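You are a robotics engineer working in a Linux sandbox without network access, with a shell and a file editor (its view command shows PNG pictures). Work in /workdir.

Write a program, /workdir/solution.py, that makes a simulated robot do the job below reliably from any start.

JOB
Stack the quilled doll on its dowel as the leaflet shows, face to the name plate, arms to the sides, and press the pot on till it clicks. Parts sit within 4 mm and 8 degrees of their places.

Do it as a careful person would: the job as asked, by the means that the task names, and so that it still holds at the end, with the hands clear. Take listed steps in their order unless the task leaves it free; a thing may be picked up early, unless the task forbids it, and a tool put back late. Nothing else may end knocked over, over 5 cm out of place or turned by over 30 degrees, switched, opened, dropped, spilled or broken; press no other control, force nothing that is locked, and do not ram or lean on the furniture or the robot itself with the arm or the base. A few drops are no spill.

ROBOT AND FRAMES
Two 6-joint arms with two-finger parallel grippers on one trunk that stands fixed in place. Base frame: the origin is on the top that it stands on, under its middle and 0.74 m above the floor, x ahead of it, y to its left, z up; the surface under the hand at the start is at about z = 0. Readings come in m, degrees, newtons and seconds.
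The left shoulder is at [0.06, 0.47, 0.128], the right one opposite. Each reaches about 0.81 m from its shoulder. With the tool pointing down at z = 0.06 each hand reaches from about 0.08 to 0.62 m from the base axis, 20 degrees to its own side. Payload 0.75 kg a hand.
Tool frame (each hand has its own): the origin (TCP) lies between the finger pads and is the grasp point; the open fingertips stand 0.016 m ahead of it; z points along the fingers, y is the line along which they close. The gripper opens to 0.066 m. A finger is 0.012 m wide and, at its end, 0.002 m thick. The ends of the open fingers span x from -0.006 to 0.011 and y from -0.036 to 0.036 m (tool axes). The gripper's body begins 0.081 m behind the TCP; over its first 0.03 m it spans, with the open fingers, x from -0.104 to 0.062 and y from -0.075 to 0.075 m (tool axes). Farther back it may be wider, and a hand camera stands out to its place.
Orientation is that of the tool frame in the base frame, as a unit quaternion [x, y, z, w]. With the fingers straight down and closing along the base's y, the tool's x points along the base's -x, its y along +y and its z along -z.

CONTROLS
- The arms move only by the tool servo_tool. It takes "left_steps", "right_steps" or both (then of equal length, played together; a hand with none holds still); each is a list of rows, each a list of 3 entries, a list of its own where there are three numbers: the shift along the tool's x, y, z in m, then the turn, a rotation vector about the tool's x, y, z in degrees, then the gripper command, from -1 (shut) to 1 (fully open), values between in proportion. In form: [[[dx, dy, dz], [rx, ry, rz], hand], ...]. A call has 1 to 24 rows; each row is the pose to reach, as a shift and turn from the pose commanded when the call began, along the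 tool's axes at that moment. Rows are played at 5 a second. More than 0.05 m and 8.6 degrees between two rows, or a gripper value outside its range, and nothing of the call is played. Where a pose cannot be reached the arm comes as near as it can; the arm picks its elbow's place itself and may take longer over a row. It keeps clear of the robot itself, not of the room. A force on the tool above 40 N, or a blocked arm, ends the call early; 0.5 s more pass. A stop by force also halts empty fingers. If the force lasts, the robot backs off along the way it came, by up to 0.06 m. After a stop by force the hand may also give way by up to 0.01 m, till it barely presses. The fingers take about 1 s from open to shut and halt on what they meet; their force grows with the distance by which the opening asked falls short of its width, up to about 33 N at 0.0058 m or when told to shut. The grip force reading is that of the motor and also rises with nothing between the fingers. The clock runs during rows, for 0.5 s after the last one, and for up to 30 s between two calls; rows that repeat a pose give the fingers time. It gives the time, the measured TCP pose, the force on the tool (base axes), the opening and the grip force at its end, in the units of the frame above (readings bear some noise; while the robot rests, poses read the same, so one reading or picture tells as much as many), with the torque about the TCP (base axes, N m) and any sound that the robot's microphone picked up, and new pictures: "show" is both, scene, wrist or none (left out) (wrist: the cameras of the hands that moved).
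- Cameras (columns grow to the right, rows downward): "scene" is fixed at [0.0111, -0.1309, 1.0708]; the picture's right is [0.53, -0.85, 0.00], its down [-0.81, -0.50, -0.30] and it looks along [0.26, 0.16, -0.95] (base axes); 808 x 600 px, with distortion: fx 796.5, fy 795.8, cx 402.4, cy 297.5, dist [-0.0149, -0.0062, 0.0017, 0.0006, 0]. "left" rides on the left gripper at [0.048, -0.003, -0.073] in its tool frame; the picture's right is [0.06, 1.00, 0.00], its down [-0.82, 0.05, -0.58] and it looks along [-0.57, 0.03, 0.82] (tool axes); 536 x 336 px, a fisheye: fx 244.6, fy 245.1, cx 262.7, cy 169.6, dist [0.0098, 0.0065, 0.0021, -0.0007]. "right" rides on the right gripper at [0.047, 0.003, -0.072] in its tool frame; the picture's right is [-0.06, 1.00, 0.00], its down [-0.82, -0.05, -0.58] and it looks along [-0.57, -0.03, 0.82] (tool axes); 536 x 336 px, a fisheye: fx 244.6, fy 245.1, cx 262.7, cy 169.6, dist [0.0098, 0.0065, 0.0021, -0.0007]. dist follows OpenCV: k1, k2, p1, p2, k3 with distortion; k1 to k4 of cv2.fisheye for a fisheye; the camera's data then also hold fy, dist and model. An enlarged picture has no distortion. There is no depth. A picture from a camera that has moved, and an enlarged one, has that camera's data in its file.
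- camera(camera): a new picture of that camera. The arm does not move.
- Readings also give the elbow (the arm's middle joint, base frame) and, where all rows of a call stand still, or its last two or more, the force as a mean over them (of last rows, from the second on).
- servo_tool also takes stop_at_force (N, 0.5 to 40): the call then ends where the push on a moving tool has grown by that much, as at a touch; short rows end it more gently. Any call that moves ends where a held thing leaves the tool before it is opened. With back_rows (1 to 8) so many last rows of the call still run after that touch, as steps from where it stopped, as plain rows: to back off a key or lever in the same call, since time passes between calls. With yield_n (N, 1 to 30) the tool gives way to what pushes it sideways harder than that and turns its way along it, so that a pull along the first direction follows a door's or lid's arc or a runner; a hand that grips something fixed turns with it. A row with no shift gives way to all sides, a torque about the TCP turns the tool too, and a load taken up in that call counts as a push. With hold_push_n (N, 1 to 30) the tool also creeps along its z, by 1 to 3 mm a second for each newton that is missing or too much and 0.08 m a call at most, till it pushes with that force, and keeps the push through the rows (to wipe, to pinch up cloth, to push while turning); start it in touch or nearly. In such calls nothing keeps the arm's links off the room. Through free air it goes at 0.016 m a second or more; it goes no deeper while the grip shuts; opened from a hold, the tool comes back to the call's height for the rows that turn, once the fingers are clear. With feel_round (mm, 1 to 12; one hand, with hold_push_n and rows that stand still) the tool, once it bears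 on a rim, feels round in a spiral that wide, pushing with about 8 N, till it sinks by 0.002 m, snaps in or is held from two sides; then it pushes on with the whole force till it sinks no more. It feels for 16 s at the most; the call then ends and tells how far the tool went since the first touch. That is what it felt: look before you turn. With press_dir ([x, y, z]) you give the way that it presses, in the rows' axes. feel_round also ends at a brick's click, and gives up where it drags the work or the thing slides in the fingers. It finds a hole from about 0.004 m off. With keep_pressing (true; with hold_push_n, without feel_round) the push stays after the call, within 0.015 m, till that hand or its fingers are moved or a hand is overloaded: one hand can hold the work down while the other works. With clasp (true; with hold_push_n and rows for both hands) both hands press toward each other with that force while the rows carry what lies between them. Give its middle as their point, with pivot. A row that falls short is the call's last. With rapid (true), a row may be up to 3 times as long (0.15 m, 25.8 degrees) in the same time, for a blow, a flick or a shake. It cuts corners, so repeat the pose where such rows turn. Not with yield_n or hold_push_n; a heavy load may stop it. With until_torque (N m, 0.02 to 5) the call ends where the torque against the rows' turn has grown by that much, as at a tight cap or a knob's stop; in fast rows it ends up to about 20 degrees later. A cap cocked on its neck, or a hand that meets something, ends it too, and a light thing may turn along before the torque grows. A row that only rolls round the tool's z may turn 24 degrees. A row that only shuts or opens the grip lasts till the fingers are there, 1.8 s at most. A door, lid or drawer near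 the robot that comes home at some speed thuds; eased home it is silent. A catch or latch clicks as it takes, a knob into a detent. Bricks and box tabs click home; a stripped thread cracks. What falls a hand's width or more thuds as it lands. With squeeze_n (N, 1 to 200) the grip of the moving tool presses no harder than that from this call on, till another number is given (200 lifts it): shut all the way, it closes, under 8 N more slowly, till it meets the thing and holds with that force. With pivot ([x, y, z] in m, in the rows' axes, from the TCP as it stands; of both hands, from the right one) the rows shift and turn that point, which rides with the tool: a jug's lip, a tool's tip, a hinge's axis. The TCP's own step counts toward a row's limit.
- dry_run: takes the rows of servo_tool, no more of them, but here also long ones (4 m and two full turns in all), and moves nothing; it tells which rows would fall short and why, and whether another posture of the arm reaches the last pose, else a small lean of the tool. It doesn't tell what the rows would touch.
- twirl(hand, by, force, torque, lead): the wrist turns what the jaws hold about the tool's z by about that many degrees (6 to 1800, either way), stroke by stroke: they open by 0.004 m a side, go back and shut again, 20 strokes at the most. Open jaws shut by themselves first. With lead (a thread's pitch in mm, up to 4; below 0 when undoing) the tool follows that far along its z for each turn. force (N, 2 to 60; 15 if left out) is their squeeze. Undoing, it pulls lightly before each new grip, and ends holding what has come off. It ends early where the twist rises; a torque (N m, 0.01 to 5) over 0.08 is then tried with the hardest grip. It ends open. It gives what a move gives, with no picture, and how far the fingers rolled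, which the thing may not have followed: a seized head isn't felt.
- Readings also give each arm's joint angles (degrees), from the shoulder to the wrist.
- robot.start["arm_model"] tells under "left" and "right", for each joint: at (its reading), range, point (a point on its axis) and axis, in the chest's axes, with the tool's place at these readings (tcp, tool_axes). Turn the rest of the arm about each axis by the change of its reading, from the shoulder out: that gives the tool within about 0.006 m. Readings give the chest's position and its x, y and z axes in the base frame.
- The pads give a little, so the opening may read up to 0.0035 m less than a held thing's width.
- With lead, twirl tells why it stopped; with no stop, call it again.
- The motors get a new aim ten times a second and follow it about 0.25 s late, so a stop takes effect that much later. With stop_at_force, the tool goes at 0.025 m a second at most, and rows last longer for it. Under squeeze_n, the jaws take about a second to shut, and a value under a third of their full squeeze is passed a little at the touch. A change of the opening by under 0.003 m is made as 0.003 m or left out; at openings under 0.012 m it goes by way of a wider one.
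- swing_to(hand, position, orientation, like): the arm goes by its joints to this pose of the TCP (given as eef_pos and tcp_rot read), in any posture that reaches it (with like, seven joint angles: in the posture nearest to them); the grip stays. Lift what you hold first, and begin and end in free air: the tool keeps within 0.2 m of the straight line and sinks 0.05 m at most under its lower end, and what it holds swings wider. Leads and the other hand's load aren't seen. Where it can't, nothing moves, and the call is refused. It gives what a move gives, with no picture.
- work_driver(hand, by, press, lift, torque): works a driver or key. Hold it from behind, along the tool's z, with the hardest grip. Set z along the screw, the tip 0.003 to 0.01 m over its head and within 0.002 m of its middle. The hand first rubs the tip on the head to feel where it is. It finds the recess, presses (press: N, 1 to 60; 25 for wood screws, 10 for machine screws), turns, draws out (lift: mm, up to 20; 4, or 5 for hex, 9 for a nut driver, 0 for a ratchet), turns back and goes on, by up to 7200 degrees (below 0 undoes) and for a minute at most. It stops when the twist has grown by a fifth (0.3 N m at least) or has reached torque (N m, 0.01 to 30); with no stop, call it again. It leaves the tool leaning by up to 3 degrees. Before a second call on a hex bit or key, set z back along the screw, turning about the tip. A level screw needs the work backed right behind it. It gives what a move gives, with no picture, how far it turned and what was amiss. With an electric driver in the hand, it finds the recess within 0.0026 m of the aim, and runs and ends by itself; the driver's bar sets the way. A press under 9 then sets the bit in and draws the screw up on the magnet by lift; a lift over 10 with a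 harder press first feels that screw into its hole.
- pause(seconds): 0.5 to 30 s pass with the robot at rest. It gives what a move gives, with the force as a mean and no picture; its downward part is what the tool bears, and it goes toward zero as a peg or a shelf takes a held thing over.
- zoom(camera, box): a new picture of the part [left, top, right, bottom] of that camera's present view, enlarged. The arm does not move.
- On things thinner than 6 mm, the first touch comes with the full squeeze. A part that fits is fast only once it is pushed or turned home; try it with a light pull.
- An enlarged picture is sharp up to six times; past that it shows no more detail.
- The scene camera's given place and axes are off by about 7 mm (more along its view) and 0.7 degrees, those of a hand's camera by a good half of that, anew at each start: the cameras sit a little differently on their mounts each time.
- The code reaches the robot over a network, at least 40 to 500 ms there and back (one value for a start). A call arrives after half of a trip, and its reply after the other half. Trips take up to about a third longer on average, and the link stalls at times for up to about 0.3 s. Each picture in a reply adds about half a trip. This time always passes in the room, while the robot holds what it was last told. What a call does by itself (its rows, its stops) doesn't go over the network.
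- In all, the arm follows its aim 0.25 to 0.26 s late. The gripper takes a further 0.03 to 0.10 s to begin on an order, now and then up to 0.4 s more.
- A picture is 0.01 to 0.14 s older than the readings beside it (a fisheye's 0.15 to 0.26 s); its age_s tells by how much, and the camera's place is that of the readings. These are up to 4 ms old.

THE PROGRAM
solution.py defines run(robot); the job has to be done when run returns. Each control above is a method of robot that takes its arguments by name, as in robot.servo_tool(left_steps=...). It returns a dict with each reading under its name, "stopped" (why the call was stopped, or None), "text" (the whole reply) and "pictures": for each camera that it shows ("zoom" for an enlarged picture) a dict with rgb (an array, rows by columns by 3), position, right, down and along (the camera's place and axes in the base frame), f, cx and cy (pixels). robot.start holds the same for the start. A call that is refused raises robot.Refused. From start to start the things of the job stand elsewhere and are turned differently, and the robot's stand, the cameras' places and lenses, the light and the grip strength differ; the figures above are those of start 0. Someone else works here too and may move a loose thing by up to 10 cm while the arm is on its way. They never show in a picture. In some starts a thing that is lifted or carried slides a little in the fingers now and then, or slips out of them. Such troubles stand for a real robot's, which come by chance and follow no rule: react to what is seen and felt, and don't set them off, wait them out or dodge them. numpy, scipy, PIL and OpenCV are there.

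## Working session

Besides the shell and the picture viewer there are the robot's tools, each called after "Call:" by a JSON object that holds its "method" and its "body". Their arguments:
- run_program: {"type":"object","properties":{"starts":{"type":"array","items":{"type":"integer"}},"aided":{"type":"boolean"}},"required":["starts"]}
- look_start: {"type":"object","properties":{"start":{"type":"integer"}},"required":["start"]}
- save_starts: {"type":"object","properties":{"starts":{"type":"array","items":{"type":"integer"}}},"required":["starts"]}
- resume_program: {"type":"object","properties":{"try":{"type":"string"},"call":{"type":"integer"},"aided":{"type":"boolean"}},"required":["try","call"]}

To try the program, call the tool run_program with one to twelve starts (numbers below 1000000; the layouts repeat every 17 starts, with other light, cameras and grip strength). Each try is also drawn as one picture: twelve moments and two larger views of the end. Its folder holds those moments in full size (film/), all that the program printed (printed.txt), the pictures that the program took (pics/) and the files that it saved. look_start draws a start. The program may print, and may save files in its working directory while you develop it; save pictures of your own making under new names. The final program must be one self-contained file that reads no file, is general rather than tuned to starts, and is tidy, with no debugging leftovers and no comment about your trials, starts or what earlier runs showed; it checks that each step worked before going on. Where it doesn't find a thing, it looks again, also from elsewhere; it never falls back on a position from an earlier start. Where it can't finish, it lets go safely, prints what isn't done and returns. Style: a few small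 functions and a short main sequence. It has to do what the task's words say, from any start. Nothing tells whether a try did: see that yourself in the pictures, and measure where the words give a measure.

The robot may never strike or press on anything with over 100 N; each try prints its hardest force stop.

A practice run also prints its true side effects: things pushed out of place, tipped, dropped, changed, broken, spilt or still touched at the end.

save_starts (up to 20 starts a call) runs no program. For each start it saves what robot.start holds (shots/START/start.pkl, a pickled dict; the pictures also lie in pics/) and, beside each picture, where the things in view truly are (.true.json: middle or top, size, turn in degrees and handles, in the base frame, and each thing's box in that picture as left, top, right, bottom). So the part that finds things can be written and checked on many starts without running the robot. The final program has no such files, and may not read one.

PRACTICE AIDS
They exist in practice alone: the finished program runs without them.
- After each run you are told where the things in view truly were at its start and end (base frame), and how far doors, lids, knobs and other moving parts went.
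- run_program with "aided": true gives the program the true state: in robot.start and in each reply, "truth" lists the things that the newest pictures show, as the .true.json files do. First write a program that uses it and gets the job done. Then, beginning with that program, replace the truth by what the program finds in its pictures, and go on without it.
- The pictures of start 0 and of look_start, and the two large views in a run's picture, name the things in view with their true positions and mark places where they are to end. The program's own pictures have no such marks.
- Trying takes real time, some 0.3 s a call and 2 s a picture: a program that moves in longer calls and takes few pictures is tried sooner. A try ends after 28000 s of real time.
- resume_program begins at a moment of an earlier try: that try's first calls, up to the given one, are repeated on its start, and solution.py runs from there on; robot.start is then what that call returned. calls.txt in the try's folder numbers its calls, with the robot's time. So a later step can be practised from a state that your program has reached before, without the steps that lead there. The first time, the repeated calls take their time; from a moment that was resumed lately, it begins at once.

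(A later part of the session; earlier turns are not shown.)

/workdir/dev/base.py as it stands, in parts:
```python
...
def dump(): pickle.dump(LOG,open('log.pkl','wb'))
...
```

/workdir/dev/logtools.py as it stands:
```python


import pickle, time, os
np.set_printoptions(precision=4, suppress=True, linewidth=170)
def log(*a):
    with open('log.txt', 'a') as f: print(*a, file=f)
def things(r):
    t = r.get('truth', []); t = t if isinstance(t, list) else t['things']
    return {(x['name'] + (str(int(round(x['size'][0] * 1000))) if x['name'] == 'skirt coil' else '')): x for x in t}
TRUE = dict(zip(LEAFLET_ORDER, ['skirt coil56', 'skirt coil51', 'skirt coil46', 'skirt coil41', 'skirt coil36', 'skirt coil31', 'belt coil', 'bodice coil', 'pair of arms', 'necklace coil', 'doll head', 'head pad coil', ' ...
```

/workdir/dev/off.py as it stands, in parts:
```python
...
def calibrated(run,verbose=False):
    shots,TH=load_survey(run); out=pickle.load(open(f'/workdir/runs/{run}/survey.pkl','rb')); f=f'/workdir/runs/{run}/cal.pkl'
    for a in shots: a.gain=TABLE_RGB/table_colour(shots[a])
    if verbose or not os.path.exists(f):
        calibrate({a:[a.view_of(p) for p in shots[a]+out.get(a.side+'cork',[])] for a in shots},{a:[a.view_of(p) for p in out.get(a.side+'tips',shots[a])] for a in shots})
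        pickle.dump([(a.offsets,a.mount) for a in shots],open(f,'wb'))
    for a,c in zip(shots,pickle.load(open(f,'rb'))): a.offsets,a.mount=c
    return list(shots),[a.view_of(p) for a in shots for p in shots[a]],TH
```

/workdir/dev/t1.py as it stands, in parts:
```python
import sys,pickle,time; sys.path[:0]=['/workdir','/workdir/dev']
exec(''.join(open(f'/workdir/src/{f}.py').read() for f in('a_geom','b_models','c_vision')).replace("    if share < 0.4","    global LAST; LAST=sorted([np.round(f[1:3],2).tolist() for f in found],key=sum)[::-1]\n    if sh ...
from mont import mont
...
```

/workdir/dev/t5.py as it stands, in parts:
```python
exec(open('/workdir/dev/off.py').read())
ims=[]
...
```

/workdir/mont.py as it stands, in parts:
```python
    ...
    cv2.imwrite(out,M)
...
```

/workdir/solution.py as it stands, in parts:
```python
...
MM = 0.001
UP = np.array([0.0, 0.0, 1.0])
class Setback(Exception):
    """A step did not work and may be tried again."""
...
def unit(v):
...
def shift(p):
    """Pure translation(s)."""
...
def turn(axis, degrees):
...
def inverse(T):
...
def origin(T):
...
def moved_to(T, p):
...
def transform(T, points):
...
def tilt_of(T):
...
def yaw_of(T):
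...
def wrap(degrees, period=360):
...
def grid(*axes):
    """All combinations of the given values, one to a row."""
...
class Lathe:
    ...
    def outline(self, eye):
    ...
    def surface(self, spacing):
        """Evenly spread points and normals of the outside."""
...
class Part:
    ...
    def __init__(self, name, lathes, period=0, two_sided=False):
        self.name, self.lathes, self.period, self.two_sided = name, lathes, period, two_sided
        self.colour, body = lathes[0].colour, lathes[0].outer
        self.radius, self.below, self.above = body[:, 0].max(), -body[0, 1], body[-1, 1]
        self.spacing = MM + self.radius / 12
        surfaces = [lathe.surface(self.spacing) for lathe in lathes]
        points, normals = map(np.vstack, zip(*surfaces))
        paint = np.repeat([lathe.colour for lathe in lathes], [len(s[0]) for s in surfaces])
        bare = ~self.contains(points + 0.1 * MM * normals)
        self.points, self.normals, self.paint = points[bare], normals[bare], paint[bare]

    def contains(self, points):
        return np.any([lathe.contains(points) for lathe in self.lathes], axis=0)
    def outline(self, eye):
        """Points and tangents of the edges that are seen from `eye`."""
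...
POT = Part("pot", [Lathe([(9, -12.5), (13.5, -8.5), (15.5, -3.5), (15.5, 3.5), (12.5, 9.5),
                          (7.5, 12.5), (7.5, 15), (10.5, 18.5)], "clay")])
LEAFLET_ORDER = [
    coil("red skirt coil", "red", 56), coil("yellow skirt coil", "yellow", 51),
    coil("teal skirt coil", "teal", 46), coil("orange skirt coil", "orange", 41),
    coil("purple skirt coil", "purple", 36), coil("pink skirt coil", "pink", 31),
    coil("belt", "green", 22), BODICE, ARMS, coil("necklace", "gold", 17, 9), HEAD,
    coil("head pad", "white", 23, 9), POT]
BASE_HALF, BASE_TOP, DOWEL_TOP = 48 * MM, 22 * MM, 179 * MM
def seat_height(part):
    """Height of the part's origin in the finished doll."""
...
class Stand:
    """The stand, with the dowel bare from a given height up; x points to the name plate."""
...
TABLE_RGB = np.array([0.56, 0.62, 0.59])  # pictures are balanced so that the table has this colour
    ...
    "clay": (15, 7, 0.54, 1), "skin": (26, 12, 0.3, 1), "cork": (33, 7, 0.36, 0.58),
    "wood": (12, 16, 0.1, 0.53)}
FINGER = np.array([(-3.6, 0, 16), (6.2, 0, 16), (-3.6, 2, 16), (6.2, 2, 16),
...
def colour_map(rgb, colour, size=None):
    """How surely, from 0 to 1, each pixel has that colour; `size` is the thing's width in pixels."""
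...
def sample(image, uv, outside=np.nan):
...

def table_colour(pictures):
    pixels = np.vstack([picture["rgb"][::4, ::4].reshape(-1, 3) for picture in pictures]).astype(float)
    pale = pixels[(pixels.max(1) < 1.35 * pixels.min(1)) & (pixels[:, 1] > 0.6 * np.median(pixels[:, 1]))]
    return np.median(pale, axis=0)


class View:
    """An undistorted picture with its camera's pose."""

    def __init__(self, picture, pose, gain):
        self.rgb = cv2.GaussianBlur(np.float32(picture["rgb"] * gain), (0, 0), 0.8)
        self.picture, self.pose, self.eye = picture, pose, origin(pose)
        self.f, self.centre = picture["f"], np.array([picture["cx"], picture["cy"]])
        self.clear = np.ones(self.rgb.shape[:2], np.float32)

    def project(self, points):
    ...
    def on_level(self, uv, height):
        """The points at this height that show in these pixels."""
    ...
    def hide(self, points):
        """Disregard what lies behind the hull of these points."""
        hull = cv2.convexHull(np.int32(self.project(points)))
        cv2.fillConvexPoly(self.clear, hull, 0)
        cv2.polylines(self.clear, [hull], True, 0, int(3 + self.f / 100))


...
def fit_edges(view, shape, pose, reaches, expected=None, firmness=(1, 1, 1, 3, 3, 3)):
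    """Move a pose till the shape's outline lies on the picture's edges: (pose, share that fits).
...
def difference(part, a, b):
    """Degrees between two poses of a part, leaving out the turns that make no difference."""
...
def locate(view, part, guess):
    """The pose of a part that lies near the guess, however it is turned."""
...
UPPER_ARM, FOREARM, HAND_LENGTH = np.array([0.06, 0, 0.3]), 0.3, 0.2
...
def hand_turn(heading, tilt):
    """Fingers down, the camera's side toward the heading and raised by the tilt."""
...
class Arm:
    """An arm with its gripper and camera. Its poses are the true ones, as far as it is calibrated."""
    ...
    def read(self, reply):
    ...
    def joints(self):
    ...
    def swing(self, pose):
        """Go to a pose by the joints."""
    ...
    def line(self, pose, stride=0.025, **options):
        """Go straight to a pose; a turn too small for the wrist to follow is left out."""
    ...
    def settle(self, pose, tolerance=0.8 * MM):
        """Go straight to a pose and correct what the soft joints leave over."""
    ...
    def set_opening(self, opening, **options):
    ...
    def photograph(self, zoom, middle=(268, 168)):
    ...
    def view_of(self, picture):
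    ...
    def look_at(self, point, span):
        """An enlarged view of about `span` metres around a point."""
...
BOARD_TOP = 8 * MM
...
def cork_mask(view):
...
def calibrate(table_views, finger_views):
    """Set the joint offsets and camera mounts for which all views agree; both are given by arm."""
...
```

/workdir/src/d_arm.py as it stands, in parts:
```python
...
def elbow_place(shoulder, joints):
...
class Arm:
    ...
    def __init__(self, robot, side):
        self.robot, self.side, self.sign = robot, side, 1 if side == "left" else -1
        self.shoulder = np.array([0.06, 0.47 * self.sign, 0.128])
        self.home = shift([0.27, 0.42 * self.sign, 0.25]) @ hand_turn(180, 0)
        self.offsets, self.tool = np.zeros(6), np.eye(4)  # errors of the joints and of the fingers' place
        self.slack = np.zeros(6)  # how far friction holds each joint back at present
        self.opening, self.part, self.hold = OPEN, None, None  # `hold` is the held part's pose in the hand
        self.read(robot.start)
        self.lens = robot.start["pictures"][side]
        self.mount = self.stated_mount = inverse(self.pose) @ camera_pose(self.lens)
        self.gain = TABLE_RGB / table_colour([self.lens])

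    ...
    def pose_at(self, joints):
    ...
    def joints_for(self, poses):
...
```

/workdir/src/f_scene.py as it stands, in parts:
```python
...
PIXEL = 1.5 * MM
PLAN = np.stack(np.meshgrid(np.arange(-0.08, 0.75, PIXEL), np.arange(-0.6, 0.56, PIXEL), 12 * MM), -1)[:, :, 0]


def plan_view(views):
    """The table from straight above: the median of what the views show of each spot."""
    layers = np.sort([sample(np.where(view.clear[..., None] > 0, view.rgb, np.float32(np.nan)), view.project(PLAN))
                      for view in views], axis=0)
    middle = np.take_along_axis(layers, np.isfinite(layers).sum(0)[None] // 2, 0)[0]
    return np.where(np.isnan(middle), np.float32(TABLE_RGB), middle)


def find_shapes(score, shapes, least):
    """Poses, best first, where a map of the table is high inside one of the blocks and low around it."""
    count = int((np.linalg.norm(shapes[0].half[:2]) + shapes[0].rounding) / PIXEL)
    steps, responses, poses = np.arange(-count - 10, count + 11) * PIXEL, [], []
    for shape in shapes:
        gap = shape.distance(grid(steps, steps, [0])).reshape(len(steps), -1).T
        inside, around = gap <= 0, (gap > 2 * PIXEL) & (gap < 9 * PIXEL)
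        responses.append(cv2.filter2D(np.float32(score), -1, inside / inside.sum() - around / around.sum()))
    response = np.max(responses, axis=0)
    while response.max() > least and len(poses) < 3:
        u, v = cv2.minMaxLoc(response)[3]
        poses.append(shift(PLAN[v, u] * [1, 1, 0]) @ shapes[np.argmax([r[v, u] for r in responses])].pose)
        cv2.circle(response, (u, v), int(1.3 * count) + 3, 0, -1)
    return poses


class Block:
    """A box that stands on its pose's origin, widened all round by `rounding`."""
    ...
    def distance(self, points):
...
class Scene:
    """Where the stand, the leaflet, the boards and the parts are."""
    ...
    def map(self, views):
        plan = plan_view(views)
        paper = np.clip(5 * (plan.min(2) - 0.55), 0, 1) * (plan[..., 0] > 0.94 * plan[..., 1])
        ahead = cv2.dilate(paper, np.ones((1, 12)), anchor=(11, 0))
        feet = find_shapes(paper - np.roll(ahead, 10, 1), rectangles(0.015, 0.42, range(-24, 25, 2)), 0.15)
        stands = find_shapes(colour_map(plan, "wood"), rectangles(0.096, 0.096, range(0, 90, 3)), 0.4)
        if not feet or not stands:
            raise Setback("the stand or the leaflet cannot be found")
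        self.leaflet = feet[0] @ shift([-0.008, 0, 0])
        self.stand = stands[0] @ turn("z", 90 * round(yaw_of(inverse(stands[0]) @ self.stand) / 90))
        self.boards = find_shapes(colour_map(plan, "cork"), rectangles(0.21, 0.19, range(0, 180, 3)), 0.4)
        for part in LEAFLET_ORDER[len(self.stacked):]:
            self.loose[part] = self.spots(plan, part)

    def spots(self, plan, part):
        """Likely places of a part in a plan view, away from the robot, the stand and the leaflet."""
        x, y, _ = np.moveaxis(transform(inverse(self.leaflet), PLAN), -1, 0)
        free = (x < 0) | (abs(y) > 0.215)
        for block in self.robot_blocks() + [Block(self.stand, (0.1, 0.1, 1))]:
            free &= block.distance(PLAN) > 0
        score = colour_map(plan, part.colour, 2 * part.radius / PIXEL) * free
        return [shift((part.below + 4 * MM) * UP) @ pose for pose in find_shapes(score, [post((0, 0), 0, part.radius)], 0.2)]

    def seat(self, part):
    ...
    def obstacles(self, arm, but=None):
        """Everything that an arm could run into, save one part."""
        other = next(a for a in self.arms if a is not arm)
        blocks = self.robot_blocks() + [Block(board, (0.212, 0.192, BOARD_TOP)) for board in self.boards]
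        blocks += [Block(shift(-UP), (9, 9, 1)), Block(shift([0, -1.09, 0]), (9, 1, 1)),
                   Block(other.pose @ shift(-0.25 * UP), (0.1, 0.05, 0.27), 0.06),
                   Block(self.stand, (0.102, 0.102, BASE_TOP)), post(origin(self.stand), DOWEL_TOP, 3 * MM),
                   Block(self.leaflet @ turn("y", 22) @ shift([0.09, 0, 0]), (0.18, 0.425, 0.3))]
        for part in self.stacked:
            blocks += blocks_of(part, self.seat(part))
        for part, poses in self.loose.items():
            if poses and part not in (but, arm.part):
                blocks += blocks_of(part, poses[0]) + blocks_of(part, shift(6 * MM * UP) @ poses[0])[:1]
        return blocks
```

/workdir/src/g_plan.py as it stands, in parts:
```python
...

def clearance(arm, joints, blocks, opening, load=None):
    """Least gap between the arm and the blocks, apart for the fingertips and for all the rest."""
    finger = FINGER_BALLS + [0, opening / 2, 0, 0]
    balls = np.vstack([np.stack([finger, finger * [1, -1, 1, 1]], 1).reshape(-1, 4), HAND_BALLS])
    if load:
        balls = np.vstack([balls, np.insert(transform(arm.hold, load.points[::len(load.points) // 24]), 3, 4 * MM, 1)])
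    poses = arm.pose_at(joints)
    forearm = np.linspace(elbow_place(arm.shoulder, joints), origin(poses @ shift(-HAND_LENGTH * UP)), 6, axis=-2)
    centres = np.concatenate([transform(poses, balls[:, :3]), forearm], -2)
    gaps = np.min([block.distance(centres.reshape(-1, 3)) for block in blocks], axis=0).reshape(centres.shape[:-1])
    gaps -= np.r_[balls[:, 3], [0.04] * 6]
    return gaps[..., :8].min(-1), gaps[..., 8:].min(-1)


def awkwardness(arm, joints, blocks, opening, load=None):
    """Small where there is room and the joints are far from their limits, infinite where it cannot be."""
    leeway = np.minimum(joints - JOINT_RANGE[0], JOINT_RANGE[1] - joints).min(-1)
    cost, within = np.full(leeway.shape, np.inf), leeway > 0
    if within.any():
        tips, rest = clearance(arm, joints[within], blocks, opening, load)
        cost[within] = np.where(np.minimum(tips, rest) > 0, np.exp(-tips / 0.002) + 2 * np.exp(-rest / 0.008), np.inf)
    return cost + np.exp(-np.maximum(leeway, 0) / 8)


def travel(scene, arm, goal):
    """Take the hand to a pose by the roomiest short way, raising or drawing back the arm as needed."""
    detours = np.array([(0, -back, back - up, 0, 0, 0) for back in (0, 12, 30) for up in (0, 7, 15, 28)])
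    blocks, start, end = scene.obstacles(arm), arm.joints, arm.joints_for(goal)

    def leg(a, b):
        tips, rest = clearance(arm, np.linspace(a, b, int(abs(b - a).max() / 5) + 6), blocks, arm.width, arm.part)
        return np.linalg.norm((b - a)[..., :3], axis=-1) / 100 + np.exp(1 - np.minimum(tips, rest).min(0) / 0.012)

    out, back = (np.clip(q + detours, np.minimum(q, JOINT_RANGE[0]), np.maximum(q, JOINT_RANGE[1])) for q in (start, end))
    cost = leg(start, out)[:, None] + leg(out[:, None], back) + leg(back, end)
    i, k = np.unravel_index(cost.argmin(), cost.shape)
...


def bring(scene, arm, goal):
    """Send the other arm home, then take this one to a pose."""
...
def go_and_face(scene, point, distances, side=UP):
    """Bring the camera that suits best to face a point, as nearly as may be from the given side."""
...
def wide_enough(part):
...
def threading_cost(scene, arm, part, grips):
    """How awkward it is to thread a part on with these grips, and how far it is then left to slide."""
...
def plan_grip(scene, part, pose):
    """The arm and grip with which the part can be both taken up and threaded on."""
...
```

View /workdir/v/a.png

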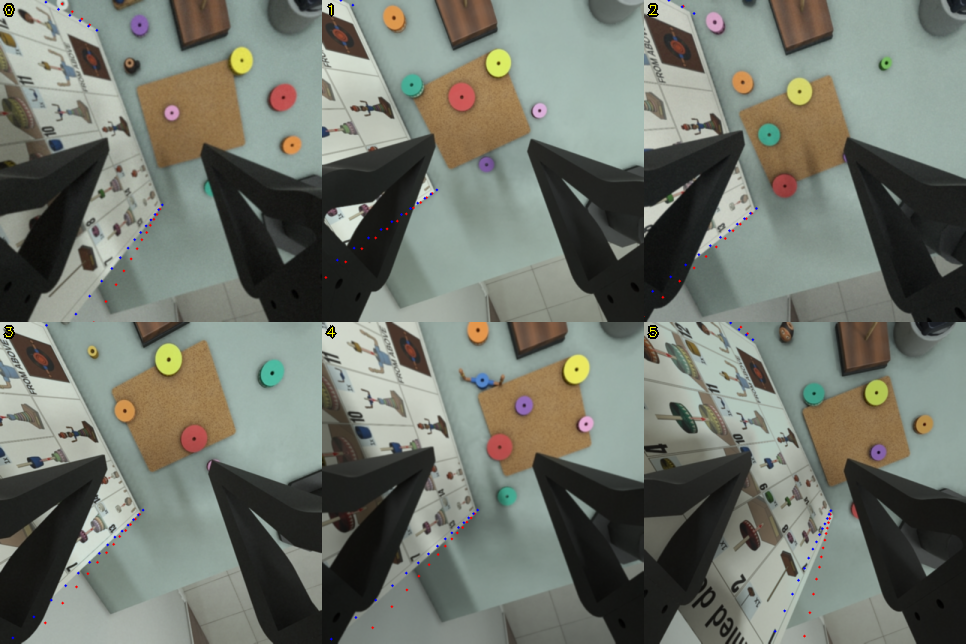

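```bash
cd /workdir && cat > dev/ed.py <<'EOF'
def ed(f,*pairs):
    p='/workdir/'+(f if '/' in f else 'src/'+f+'.py'); s=open(p).read()
    for a,b in zip(pairs[::2],pairs[1::2]):
        if isinstance(a,tuple):
            i=s.index(a[0]); j=s.index(a[1],i+1) if a[1] else len(s); s=s[:i]+b+s[j:]
        else:
            assert s.count(a)==1,(f,s.count(a),a); s=s.replace(a,b)
    open(p,'w').write(s)
EOF
python - <<'EOF'
exec(open('/workdir/dev/ed.py').read())
ed('c_vision',("def table_colour","class View"),'''def table_colour(pixels):
    """The colour of the table, given pixels in which it is the commonest pale thing."""
    pixels = pixels.reshape(-1, 3).astype(float)
    pale = pixels[pixels.max(1) < 1.35 * pixels.min(1)]
    return np.median(pale[pale[:, 1] > 0.6 * np.percentile(pale[:, 1], 70)], axis=0)


''',
'''        hull = cv2.convexHull(np.int32(self.project(points)))
        cv2.fillConvexPoly(self.clear, hull, 0)
        cv2.polylines(self.clear, [hull], True, 0, int(3 + self.f / 100))
''','''        ahead = points[(points - self.eye) @ self.pose[:3, 2] > 5 * MM]
        if len(ahead):
            hull = cv2.convexHull(np.int32(self.project(ahead)))
            cv2.fillConvexPoly(self.clear, hull, 0)
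            cv2.polylines(self.clear, [hull], True, 0, int(3 + self.f / 100))

    def colours_at(self, points):
        """What the view shows at these points; not a number where it does not show them."""
        return sample(np.where(self.clear[..., None] > 0, self.rgb, np.float32(np.nan)), self.project(points))
''')
ed('d_arm',"table_colour([self.lens])",'table_colour(self.lens["rgb"][:120, 150:390])')
ed('f_scene',("def plan_view","def find_shapes"),'''NEAR_TABLE = grid(np.arange(0, 0.32, 0.005), np.arange(-0.5, 0.5, 0.005), [0])[None]


def plan_view(views):
    """The table from straight above: the median of what the views show of each spot."""
    layers = [view.colours_at(PLAN) for view in views]
    usual = np.nanmedian([layer[::8, ::8, 1] for layer in layers] + [0 * PLAN[::8, ::8, 0] + TABLE_RGB[1]], axis=0)
    layers = np.sort([layer * np.float32(np.nanmedian(usual / (layer[::8, ::8, 1] + 0.001))) for layer in layers], axis=0)
    middle = np.take_along_axis(layers, np.isfinite(layers).sum(0)[None] // 2, 0)[0]
    return np.where(np.isnan(middle), np.float32(TABLE_RGB), middle)


''',"[:, :, 0]\n\n\n","[:, :, 0]\n",
'''        for part in LEAFLET_ORDER[len(self.stacked):]:
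            self.loose[part] = self.spots(plan, part)
''','''        plan = self.plan_without_leaflet(views)
        self.loose = {part: self.spots(plan, part) for part in LEAFLET_ORDER[len(self.stacked):]}

    def plan_without_leaflet(self, views):
        sheet = grid([0], np.linspace(-0.215, 0.215, 20), np.linspace(0, 0.31, 20))
        for view in views:
            view.hide(np.vstack(transform(self.leaflet @ turn("y", [29, 34]), sheet)))
        return plan_view(views)
''',"free = (x < 0) | (abs(y) > 0.215)","free = (x < 0) | (abs(y) > 0.215) & (x < 0.2)",
'''turn("y", 22) @ shift([0.09, 0, 0]), (0.18, 0.425, 0.3))]''','''turn("y", 28) @ shift([0.09, 0, 0]), (0.18, 0.425, 0.31)),
                   Block(self.leaflet @ shift([0.72, 0, 0]), (1, 9, 1)), Block(self.leaflet @ shift([0.58, 0, 0.33]), (1, 9, 1))]''')
ed('g_plan',("def clearance","def awkwardness"),'''def room(arm, joints, blocks, opening, load=None, ample=1.5 * MM):
    """The arm's least gap to the blocks; 1 is ample, which is more for bulkier members."""
    finger = FINGER_BALLS + [0, opening / 2, 0, 0]
    balls = np.vstack([finger, finger * [1, -1, 1, 1], HAND_BALLS])
    if load:
        balls = np.vstack([balls, np.insert(transform(arm.hold, load.points[::len(load.points) // 24]), 3, 4 * MM, 1)])
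    poses = arm.pose_at(joints)
    forearm = np.linspace(elbow_place(arm.shoulder, joints), origin(poses @ shift(-HAND_LENGTH * UP)), 6, axis=-2)
    centres, radii = np.concatenate([transform(poses, balls[:, :3]), forearm], -2), np.r_[balls[:, 3], [0.04] * 6]
    gaps = np.min([block.distance(centres.reshape(-1, 3)) for block in blocks], axis=0).reshape(centres.shape[:-1])
    return ((gaps - radii) / (ample + radii / 4)).min(-1)


''','''        tips, rest = clearance(arm, joints[within], blocks, opening, load)
        cost[within] = np.where(np.minimum(tips, rest) > 0, np.exp(-tips / 0.002) + 2 * np.exp(-rest / 0.008), np.inf)
''','''        gap = room(arm, joints[within], blocks, opening, load)
        cost[within] = np.where(gap > 0, 2 * np.exp(-1.5 * abs(gap)), np.inf)
''',("        tips, rest = clearance(arm, np.linspace","    out, back"),'''        gap = room(arm, np.linspace(a, b, int(abs(b - a).max() / 6) + 6), blocks, arm.width, arm.part, 0.02)
        return np.linalg.norm((b - a)[..., :3], axis=-1) / 100 + 8 * np.exp(-3 * gap.min(0))

''')
ed('dev/off.py',"table_colour(shots[a])","table_colour(np.array([a.view_of(p).colours_at(NEAR_TABLE) for p in shots[a]]))*a.gain")
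EOF
cat > src/h_task.py <<'EOF'
# ---------------------------------------------------------------- finding things

SURVEY = [  # for the left hand: its place, its heading as seen from the shoulder, its tilt
    ((0.30, 0.30, 0.24), 30, 15), ((0.20, 0.30, 0.26), 110, 30), ((0.34, 0.32, 0.26), 150, 35),
    ((0.34, 0.18, 0.26), 110, 25), ((0.26, 0.04, 0.25), 150, 30), ((0.18, 0.14, 0.23), 100, 40),
    ((0.20, 0.20, 0.24), -40, 15), ((0.24, 0.24, 0.24), -110, 30)]


def tour(arm):
    """Take the arm over its side of the table and home again, giving a wide view at each stop."""
    for place, heading, tilt in SURVEY:
        place = np.multiply(place, [1, arm.sign, 1])
        x, y, _ = arm.shoulder - place
        arm.swing(arm.joints_for(shift(place) @ hand_turn(np.degrees(np.arctan2(y, x)) + arm.sign * heading, tilt)))
        yield arm.photograph()
    arm.swing(arm.joints_for(arm.home))


def first_survey(scene):
    """Calibrate the arms and their cameras and map the table."""
    wide, cork, fingers = ({arm: [] for arm in scene.arms} for _ in range(3))
    for arm in scene.arms:
        for view in tour(arm):
            wide[arm].append(view.picture)
            arm.gain *= TABLE_RGB / table_colour(np.array([arm.view_of(p).colours_at(NEAR_TABLE) for p in wide[arm]]))
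            fingers[arm].append(arm.photograph(2.3, (263, 135)))
            inward = cv2.distanceTransform(np.pad(cork_mask(arm.view_of(view.picture)), 1), cv2.DIST_L2, 3)
            if inward.max() > 10:
                cork[arm].append(arm.look_at(view.on_level(np.array(cv2.minMaxLoc(inward)[3]), BOARD_TOP), 0.26).picture)
    calibrate({arm: list(map(arm.view_of, wide[arm] + cork[arm])) for arm in scene.arms}, fingers)
    scene.map([arm.view_of(picture) for arm in scene.arms for picture in wide[arm]])


def survey_again(scene):
    bring(scene, scene.arms[0], scene.arms[0].home)
    scene.map([view for arm in scene.arms for view in tour(arm)])


def sight_stand(scene, arm):
    """Measure the stand's pose from where the arm is."""
    view = arm.look_at(origin(scene.stand) + 0.12 * UP, 0.16)
    if arm.part:
        for lathe in arm.part.lathes:
            view.hide(transform(arm.pose @ arm.hold, lathe.surface(1.5 * MM)[0]))
    shape, pose = Stand(seat_height(LEAFLET_ORDER[len(scene.stacked)])), scene.stand
    pose, share = fit_edges(view, shape, pose, (24, 16, 10, 6), firmness=(1, 1, 1e6, 1e6, 1e6, 1))
    pose, share = fit_edges(view, shape, pose, (5, 4, 3, 3), firmness=(1, 1, 1e6, 300, 300, 1))
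    if share < 0.45:
        raise Setback("the stand is not where it was")
    scene.stand = shift(transform(pose, DOWEL_TOP * UP)[0] * [1, 1, 0]) @ turn("z", yaw_of(pose))


def find_name_plate(scene):
    """Look at the stand's sides in turn, and give it the one with the brass plate as its front."""
    plate = grid([BASE_HALF + MM], np.linspace(-0.02, 0.02, 30), np.linspace(0.011, 0.019, 6))
    for _ in range(4):
        arm = go_and_face(scene, transform(scene.stand, plate).mean(0), [0.24, 0.3], unit(scene.stand[:3, 0] + 0.5 * UP))
        points = transform(scene.stand, plate)
        view = arm.look_at(points.mean(0), 0.15)
        strips = points + np.linspace(-4 * MM, 4 * MM, 17)[:, None, None] * scene.stand[:3, 0]
        if colour_map(np.nan_to_num(view.colours_at(strips)), "brass").mean(1).max() > 0.4:
            return
        scene.stand = scene.stand @ turn("z", 90)
    raise Setback("the name plate cannot be found")


def examine(scene, part):
    """Look closely at the places where the part may be, and give its pose."""
    for guess in scene.loose[part]:
        arm = go_and_face(scene, origin(guess), [0.17, 0.22])
        seen = scene.spots(scene.plan_without_leaflet([arm.photograph()]), part)
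        for spot in [guess] + [moved_to(guess, origin(s)) for s in seen]:
            try:
                pose = locate(arm.look_at(origin(spot), 2 * part.extent + 0.05), part, spot)
            except Setback:
                continue
            scene.loose[part] = [pose]
            return pose
    scene.loose[part] = []
    raise Setback(f"the {part.name} cannot be found")


# ---------------------------------------------------------------- handling parts

SQUEEZE = 16


def measure_hold(arm):
    """See how the part sits in the fingers; gives how far that is from what was thought."""
    part, expected = arm.part, arm.hold
    view = arm.look_at(origin(arm.pose @ expected), 2 * part.extent + 0.025)
    if arm.width < 3 * MM:
        raise Setback(f"the {part.name} is not in the fingers")
    hand = view.pose @ inverse(arm.mount)
    arm.hold = inverse(hand) @ locate(view, part, hand @ expected)
    return np.linalg.norm(origin(arm.hold) - origin(expected)), difference(part, expected, arm.hold)


def pick_up(scene, arm, part, pose, grip):
    bring(scene, arm, shift(HOVER * UP) @ pose @ grip)
    arm.set_opening(wide_enough(part))
    seen = locate(arm.look_at(origin(pose), 2 * part.extent + 0.035), part, pose)
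    scene.loose[part] = [seen]
    if np.linalg.norm(origin(seen) - origin(pose)) > 8 * MM or difference(part, pose, seen) > 12:
        raise Setback(f"the {part.name} has been moved")
    arm.settle(shift((part.above + 7 * MM) * UP) @ seen @ grip, 1.5 * MM)
    arm.settle(seen @ grip, MM)
    arm.part, arm.hold = part, inverse(arm.pose) @ seen
    arm.set_opening(0, squeeze_n=SQUEEZE)
    arm.line(shift(HOVER * UP) @ arm.pose, 0.01)
    measure_hold(arm)


def lookout(scene, arm, over):
    """A hand pose near the one over the dowel from which the dowel shows past the part held."""
    across, along, rise = grid(np.linspace(-0.04, 0.04, 5), np.linspace(-0.1, 0.1, 21), [0, 0.015, 0.03]).T
    poses = shift(across[:, None] * over[:3, 1] + along[:, None] * np.cross(UP, over[:3, 1]) + rise[:, None] * UP) @ over
    view = arm.photograph()
    for lathe in arm.part.lathes:
        view.hide(transform(arm.pose @ arm.hold, lathe.surface(1.5 * MM)[0]))
    free = np.minimum(cv2.distanceTransform(np.uint8(np.pad(view.clear[90:-90, 20:-20], [(90, 90), (20, 20)])), cv2.DIST_L2, 3) / 25, 1)
    dowel = grid([0], [0], np.linspace(DOWEL_TOP - 0.035, DOWEL_TOP, 24))
    marks = transform(scene.stand, np.vstack([dowel, grid([-0.048, 0, 0.048], [-0.048, 0, 0.048], [BASE_TOP])]))
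    shows = sample(free, view.project(transform(arm.pose @ inverse(poses), marks)), 0).mean(1)
    cost = awkwardness(arm, arm.joints_for(poses), scene.obstacles(arm), arm.width, arm.part)
    return poses[np.argmin(np.minimum(cost, 99) / 4 - 4 * shows + 5 * np.linalg.norm(origin(poses) - origin(over), axis=1))]


def thread_on(scene, arm):
    """Guide the part held over the tip of the dowel and down it."""
    part = arm.part

    def hand_at(height):
        upright = scene.stand @ shift(height * UP) @ turn("z", twist)
        return upright @ inverse(arm.hold)

    twists = np.arange(0, 360, part.period or 10)
    cost, rises = threading_cost(scene, arm, part, turn("z", twists) @ inverse(arm.hold))
    if cost.min() == np.inf:
        raise Setback(f"the {part.name} sits awkwardly in the fingers")
    twist, tip = twists[cost.argmin()], DOWEL_TOP + part.below
    travel(scene, arm, lookout(scene, arm, hand_at(tip + 18 * MM)))
    measure_hold(arm)
    sight_stand(scene, arm)
    arm.settle(hand_at(tip + 14 * MM), 1.5 * MM)
    measure_hold(arm)
    arm.settle(hand_at(tip + 2.5 * MM), 0.7 * MM)
    for depth in (2, 7):
        arm.line(hand_at(tip - depth * MM), 2 * MM)
    moved, turned = measure_hold(arm)
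    if origin(arm.pose @ arm.hold)[2] > tip - 4 * MM or turned > 12:
        raise Setback(f"the {part.name} did not go on the dowel")
    lowest = seat_height(part) + rises[cost.argmin()] + MM
    if part is POT:
        arm.set_opening(0, squeeze_n=200)
        for height in np.arange(tip - 8 * MM, lowest - 14 * MM, -2 * MM):
            arm.line(hand_at(height), MM)
            if "click" in arm.reply["text"]:
                break
    else:
        for height in np.linspace(tip - 7 * MM, lowest, int((tip - lowest) / 0.015) + 2)[1:]:
            arm.line(hand_at(height), 5 * MM)
    arm.set_opening(2 * part.radius + 8 * MM)
    arm.part = None
    del scene.loose[part]
    scene.stacked.append(part)
    arm.line(hand_at(tip + 25 * MM), 0.015)
    scene.last = locate(arm.look_at(origin(scene.seat(part)), 2 * part.extent + 0.04), part, scene.seat(part))


def run(robot):
    scene = Scene([Arm(robot, "left"), Arm(robot, "right")])
    for arm in scene.arms:
        arm.line(arm.home)
    first_survey(scene)
    find_name_plate(scene)
    for part in LEAFLET_ORDER:
        pose = examine(scene, part)
        cost, arm, grip = plan_grip(scene, part, pose)
        pick_up(scene, arm, part, pose, grip)
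        thread_on(scene, arm)
EOF
python - <<'EOF'
exec(open('/workdir/dev/ed.py').read())
ed('c_vision','"wood": (12, 16, 0.1, 0.53)}','"wood": (12, 16, 0.1, 0.53), "brass": (50, 12, 0.33, 1)}')
ed('b_models',"paint[bare]\n","paint[bare]\n        self.extent = np.linalg.norm(points, axis=1).max()\n")
EOF
cat > dev/debug.py <<'EOF'


import traceback
DBG = {'n': 0, 'TH': {}, 'calls': 0, 'scene': None, 'ims': [], 'fits': []}
def bgr(rgb): return np.clip(np.nan_to_num(rgb)[:, :, ::-1] * 255, 0, 255).astype(np.uint8).copy()
def fmt(T): return '(%.1f %.1f %.1f) t%.1f y%.1f' % (*(origin(T) * 1000), tilt_of(T), yaw_of(T))
def tru(name):
    t = DBG['TH'].get(name); return '' if not t else '%s t%s y%.0f' % (np.round(np.array(t['centre']) * 1000).astype(int), t['tilt'], wrap(t['yaw'] - 90))
def overlay(view, shape, T, tag):
    im = bgr(view.rgb * (0.7 + 0.3 * view.clear[..., None]) + 0.12 * (1 - view.clear[..., None]) * [1, 0, 0])
    if T is not None:
        for u in view.project(transform(T, shape.outline(origin(inverse(T) @ view.pose))[0])): cv2.circle(im, tuple(np.int32(np.clip(u, -999, 9999) * 16)), 16, (0, 255, 0), -1, cv2.LINE_AA, 4)
    cv2.imwrite('o_%04d_%s.jpg' % (DBG['calls'], tag.replace(' ', '_')), im)
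def keepfit(kind, view, *a):
    p = dict(view.picture); p['rgb'] = cv2.imencode('.jpg', p['rgb'][:, :, ::-1], [1, 96, cv2.IMWRITE_JPEG_SAMPLING_FACTOR, cv2.IMWRITE_JPEG_SAMPLING_FACTOR_444])[1]
    with open('fits.pkl', 'ab') as f: pickle.dump((DBG['calls'], kind, p, view.pose, view.rgb.mean((0, 1)) / view.picture['rgb'].mean((0, 1)), cv2.imencode('.png', np.uint8(view.clear))[1], a), f)
def hook(name, after=None, owner=None):
    f = getattr(owner, name) if owner else globals().get(name)
    if f is None: return
    def g(*a, **k):
        try: r = f(*a, **k)
        except Setback as e:
            if not getattr(e, 'told', 0): log(DBG['calls'], '!!', name, e); e.told = 1
            if name == 'locate': overlay(a[0], None, None, 'FAIL ' + a[1].name); keepfit('part', a[0], LEAFLET_ORDER.index(a[1]), a[2], None)
            raise
        if after: after(r, *a, **k)
        return r
    setattr(owner, name, g) if owner else globals().__setitem__(name, g)
def _loc(r, view, part, guess, *a, **k):
    who = [f.name for f in traceback.extract_stack() if f.name not in ('g', '_loc')][-1]; keepfit('part', view, LEAFLET_ORDER.index(part), guess, r)
    overlay(view, part, r, who + ' ' + part.name); log(DBG['calls'], ' ', who, fmt(r), 'share %.2f' % fit_edges(view, part, r, (2,))[1], tru(TRUE[part]))
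def _fit(r, view, shape, pose, *a, **k):
    if isinstance(shape, Stand): DBG['stand'] = (view, shape, *r)
def _stand(r, scene, arm, *a):
    view, shape, T, share = DBG['stand']; overlay(view, shape, T, 'stand'); keepfit('stand', view, len(scene.stacked), T); log(DBG['calls'], '  stand', fmt(scene.stand), 'tilt %.1f share %.2f' % (tilt_of(T), share), tru('doll stand'))
def _map(r, scene, views):
    DBG['scene'] = scene; cv2.imwrite('o_%04d_plan.jpg' % DBG['calls'], bgr(plan_view(views)))
    log(DBG['calls'], 'map leaflet', fmt(scene.leaflet), 'stand', fmt(scene.stand), {p.colour: [(origin(T)[:2] * 1000).astype(int).tolist() for T in l] for p, l in scene.loose.items()})
def _cal(r, views, *a):
    for arm in views: log('cal', arm.offsets.round(1), (origin(inverse(arm.stated_mount) @ arm.mount) * 1000).round(1), (origin(arm.tool) * 1000).round(1))
def _plan(r, scene, part, pose, *a):
    g = r[2]; log(DBG['calls'], 'PLAN', part.name, 'cost %.2f' % r[0], r[1].side, 'tilt %.0f' % np.degrees(np.arctan2(g[2, 0], -g[2, 2])), 'heading %.0f' % wrap(yaw_of(g) + 180), r[1].joints_for(pose @ g).round())
    with open('scenes.pkl', 'ab') as f: pickle.dump((LEAFLET_ORDER.index(part), pose, scene.stand, scene.leaflet, scene.boards, {LEAFLET_ORDER.index(p): l for p, l in scene.loose.items()}), f)
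def _line(r, arm, pose, *a, **k):
    if VERBOSE: log(DBG['calls'], '     line z%.1f err' % (origin(pose)[2] * 1000), ((origin(arm.pose) - origin(pose)) * 1000).round(1), 'F', arm.reply[arm.side + '_wrist_force'], arm.width)
hook('locate', _loc); hook('fit_edges', _fit); hook('sight_stand', _stand); hook('map', _map, Scene); hook('calibrate', _cal); hook('plan_grip', _plan); hook('line', _line, Arm)
hook('measure_hold', lambda r, arm: log('      hold', (origin(arm.hold) * 1000).round(1), 'axis', np.degrees(np.arcsin(arm.hold[:2, 2])).round(1), 'w', arm.width, arm.reply[arm.side + '_gripper_force']))
for _n in ('examine', 'pick_up', 'thread_on', 'find_name_plate', 'travel', 'go_and_face', 'set_down', 'add_part', 'check_seated', 'press_home'): hook(_n)
VERBOSE = True
_run = run
def run(robot):
    class Spy:
        def __getattr__(s, name):
            f = getattr(robot, name)
            if name in ('start', 'Refused'): return f
            def g(**k):
                r = f(**k); DBG['calls'] += 1; DBG['TH'].update(things(r))
                extra = [l for l in r['text'].split('\n') if not l.startswith(('left_', 'right_', 'time_s', 'chest')) and name != 'zoom']
                if extra: log(DBG['calls'], '   TEXT', extra)
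                return r
            return g
    DBG['TH'].update(things(robot.start)); t = time.time()
    try: _run(Spy())
    except Exception: log(traceback.format_exc()[-1500:]); print('EXC')
    log('real time %.0f cpu %.0f' % (time.time() - t, time.process_time()))
EOF
cat > build.sh <<'EOF'
#!/bin/sh
# build.sh [dev]
cd /workdir; if [ "$1" = dev ]; then cat src/*.py dev/logtools.py dev/debug.py > solution.py; else cat src/*.py > solution.py; fi
python -c "exec(open('/workdir/solution.py').read())"
EOF
chmod +x build.sh; ./build.sh dev; rm runs/*/cal.pkl; python dev/t5.py 007_start0 012_start6
```

```text
007_start0 7.6s [array([ 2.3,  0.1, -0.2]), array([ 2.5,  0.5, -0.1])]
  leaflet [-0.004  0.006] 1.0 stand [0.     0.0045] 3.0 2
   {'red': [2], 'yellow': [1], 'teal': [2], 'orange': [3], 'purple': [4], 'pink': [2], 'green': [0], 'blue': [137, 2], 'gold': [1, 239, 100], 'hair': [3, 324], 'white': [1, 769, 753], 'clay': [2]}
   red l 1.3 t49 | yellow l 1.4 t49 | teal l 2.2 t-42 | orange l 1.3 t49 | purple r 2.0 t49 | pink l 1.5 t42 | green r 1.1 t49 | blue r 0.1 t28 | blue r 0.9 t35 | gold r 0.9 t42 | hair r 0.1 t21 | white r 1.3 t0 | clay r 0.0 t21 9.9s
012_start6 6.5s [array([ 1.2,  0.6, -0.3]), array([ 3.1,  0.4, -1.1])]
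  leaflet [-0.0047 -0.0048] 0.0 stand [-0.0055 -0.001 ] -3.0 2
   {'red': [4], 'yellow': [], 'teal': [5], 'orange': [3, 453], 'purple': [3], 'pink': [4], 'green': [5], 'blue': [248, 7], 'gold': [4, 428], 'hair': [7, 551, 612], 'white': [3, 302], 'clay': [7]}
   red l 2.3 t42 | yellow r 2.3 t49 | teal r 1.5 t-21 | orange l 1.9 t42 | purple l 1.2 t49 | pink l 1.5 t42 | green r 1.1 t49 | blue r 0.1 t28 | blue r 1.1 t21 | gold r 0.9 t42 | hair r 0.1 t14 | white r 1.4 t42 | clay r 0.0 t21 11.7s
```

Call:
{"method": "run_program", "body": {"starts": [13], "aided": true}}

```text
start 13: the program ran to its end; ended at 326 s after 202 calls; force stops 1, the hardest at 40 N; side effects: none; picture: runs/014_start13/film.png
truly, at the start (base frame, m): doll stand middle [0.264, -0.066, 0.09], turned -82.0 degrees; skirt coil middle [0.192, 0.282, 0.005], turned -4.0 degrees; skirt coil middle [0.225, 0.062, 0.013], turned -90.0 degrees; skirt coil middle [0.324, 0.261, 0.005], turned 151.0 degrees; skirt coil middle [0.077, 0.1, 0.005], turned -131.0 degrees; skirt coil middle [0.285, 0.175, 0.013], turned 71.0 degrees; skirt coil middle [0.226, 0.179, 0.013], turned 35.0 degrees; belt coil middle [0.256, -0.182, 0.013], turned -150.0 degrees; bodice coil middle [0.282, -0.419, 0.01], turned -161.0 degrees; pair of arms middle [0.389, -0.257, 0.026], turned -176.0 degrees; necklace coil middle [0.192, -0.428, 0.005], turned -31.0 degrees; doll head middle [0.352, -0.313, 0.021], turned -169.0 degrees; head pad coil middle [0.335, -0.199, 0.013], turned 166.0 degrees; water pot middle [0.29, -0.26, 0.024], turned -90.0 degrees; board of skirt coils middle [0.29, 0.11, 0.004], turned -90.0 degrees; doll leaflet middle [0.537, 0.037, 0.133], turned -89.0 degrees
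truly, at the end (base frame, m): doll stand middle [0.264, -0.066, 0.09], turned -82.0 degrees; skirt coil middle [0.264, -0.066, 0.029], turned -176.0 degrees; skirt coil middle [0.264, -0.066, 0.039], turned 106.0 degrees; skirt coil middle [0.324, 0.261, 0.005], turned 151.0 degrees; skirt coil middle [0.077, 0.1, 0.005], turned -131.0 degrees; skirt coil middle [0.285, 0.175, 0.013], turned 71.0 degrees; skirt coil middle [0.226, 0.179, 0.013], turned 35.0 degrees; belt coil middle [0.256, -0.182, 0.013], turned -150.0 degrees; bodice coil middle [0.282, -0.419, 0.01], turned -161.0 degrees; pair of arms middle [0.389, -0.257, 0.026], turned -176.0 degrees; necklace coil middle [0.192, -0.428, 0.005], turned -31.0 degrees; doll head middle [0.352, -0.313, 0.021], turned -169.0 degrees; head pad coil middle [0.335, -0.199, 0.013], turned 166.0 degrees; water pot middle [0.29, -0.26, 0.024], turned -90.0 degrees; board of skirt coils middle [0.29, 0.11, 0.004], turned -90.0 degrees; board of doll parts middle [0.29, -0.26, 0.004], turned -90.0 degrees
EXC
```

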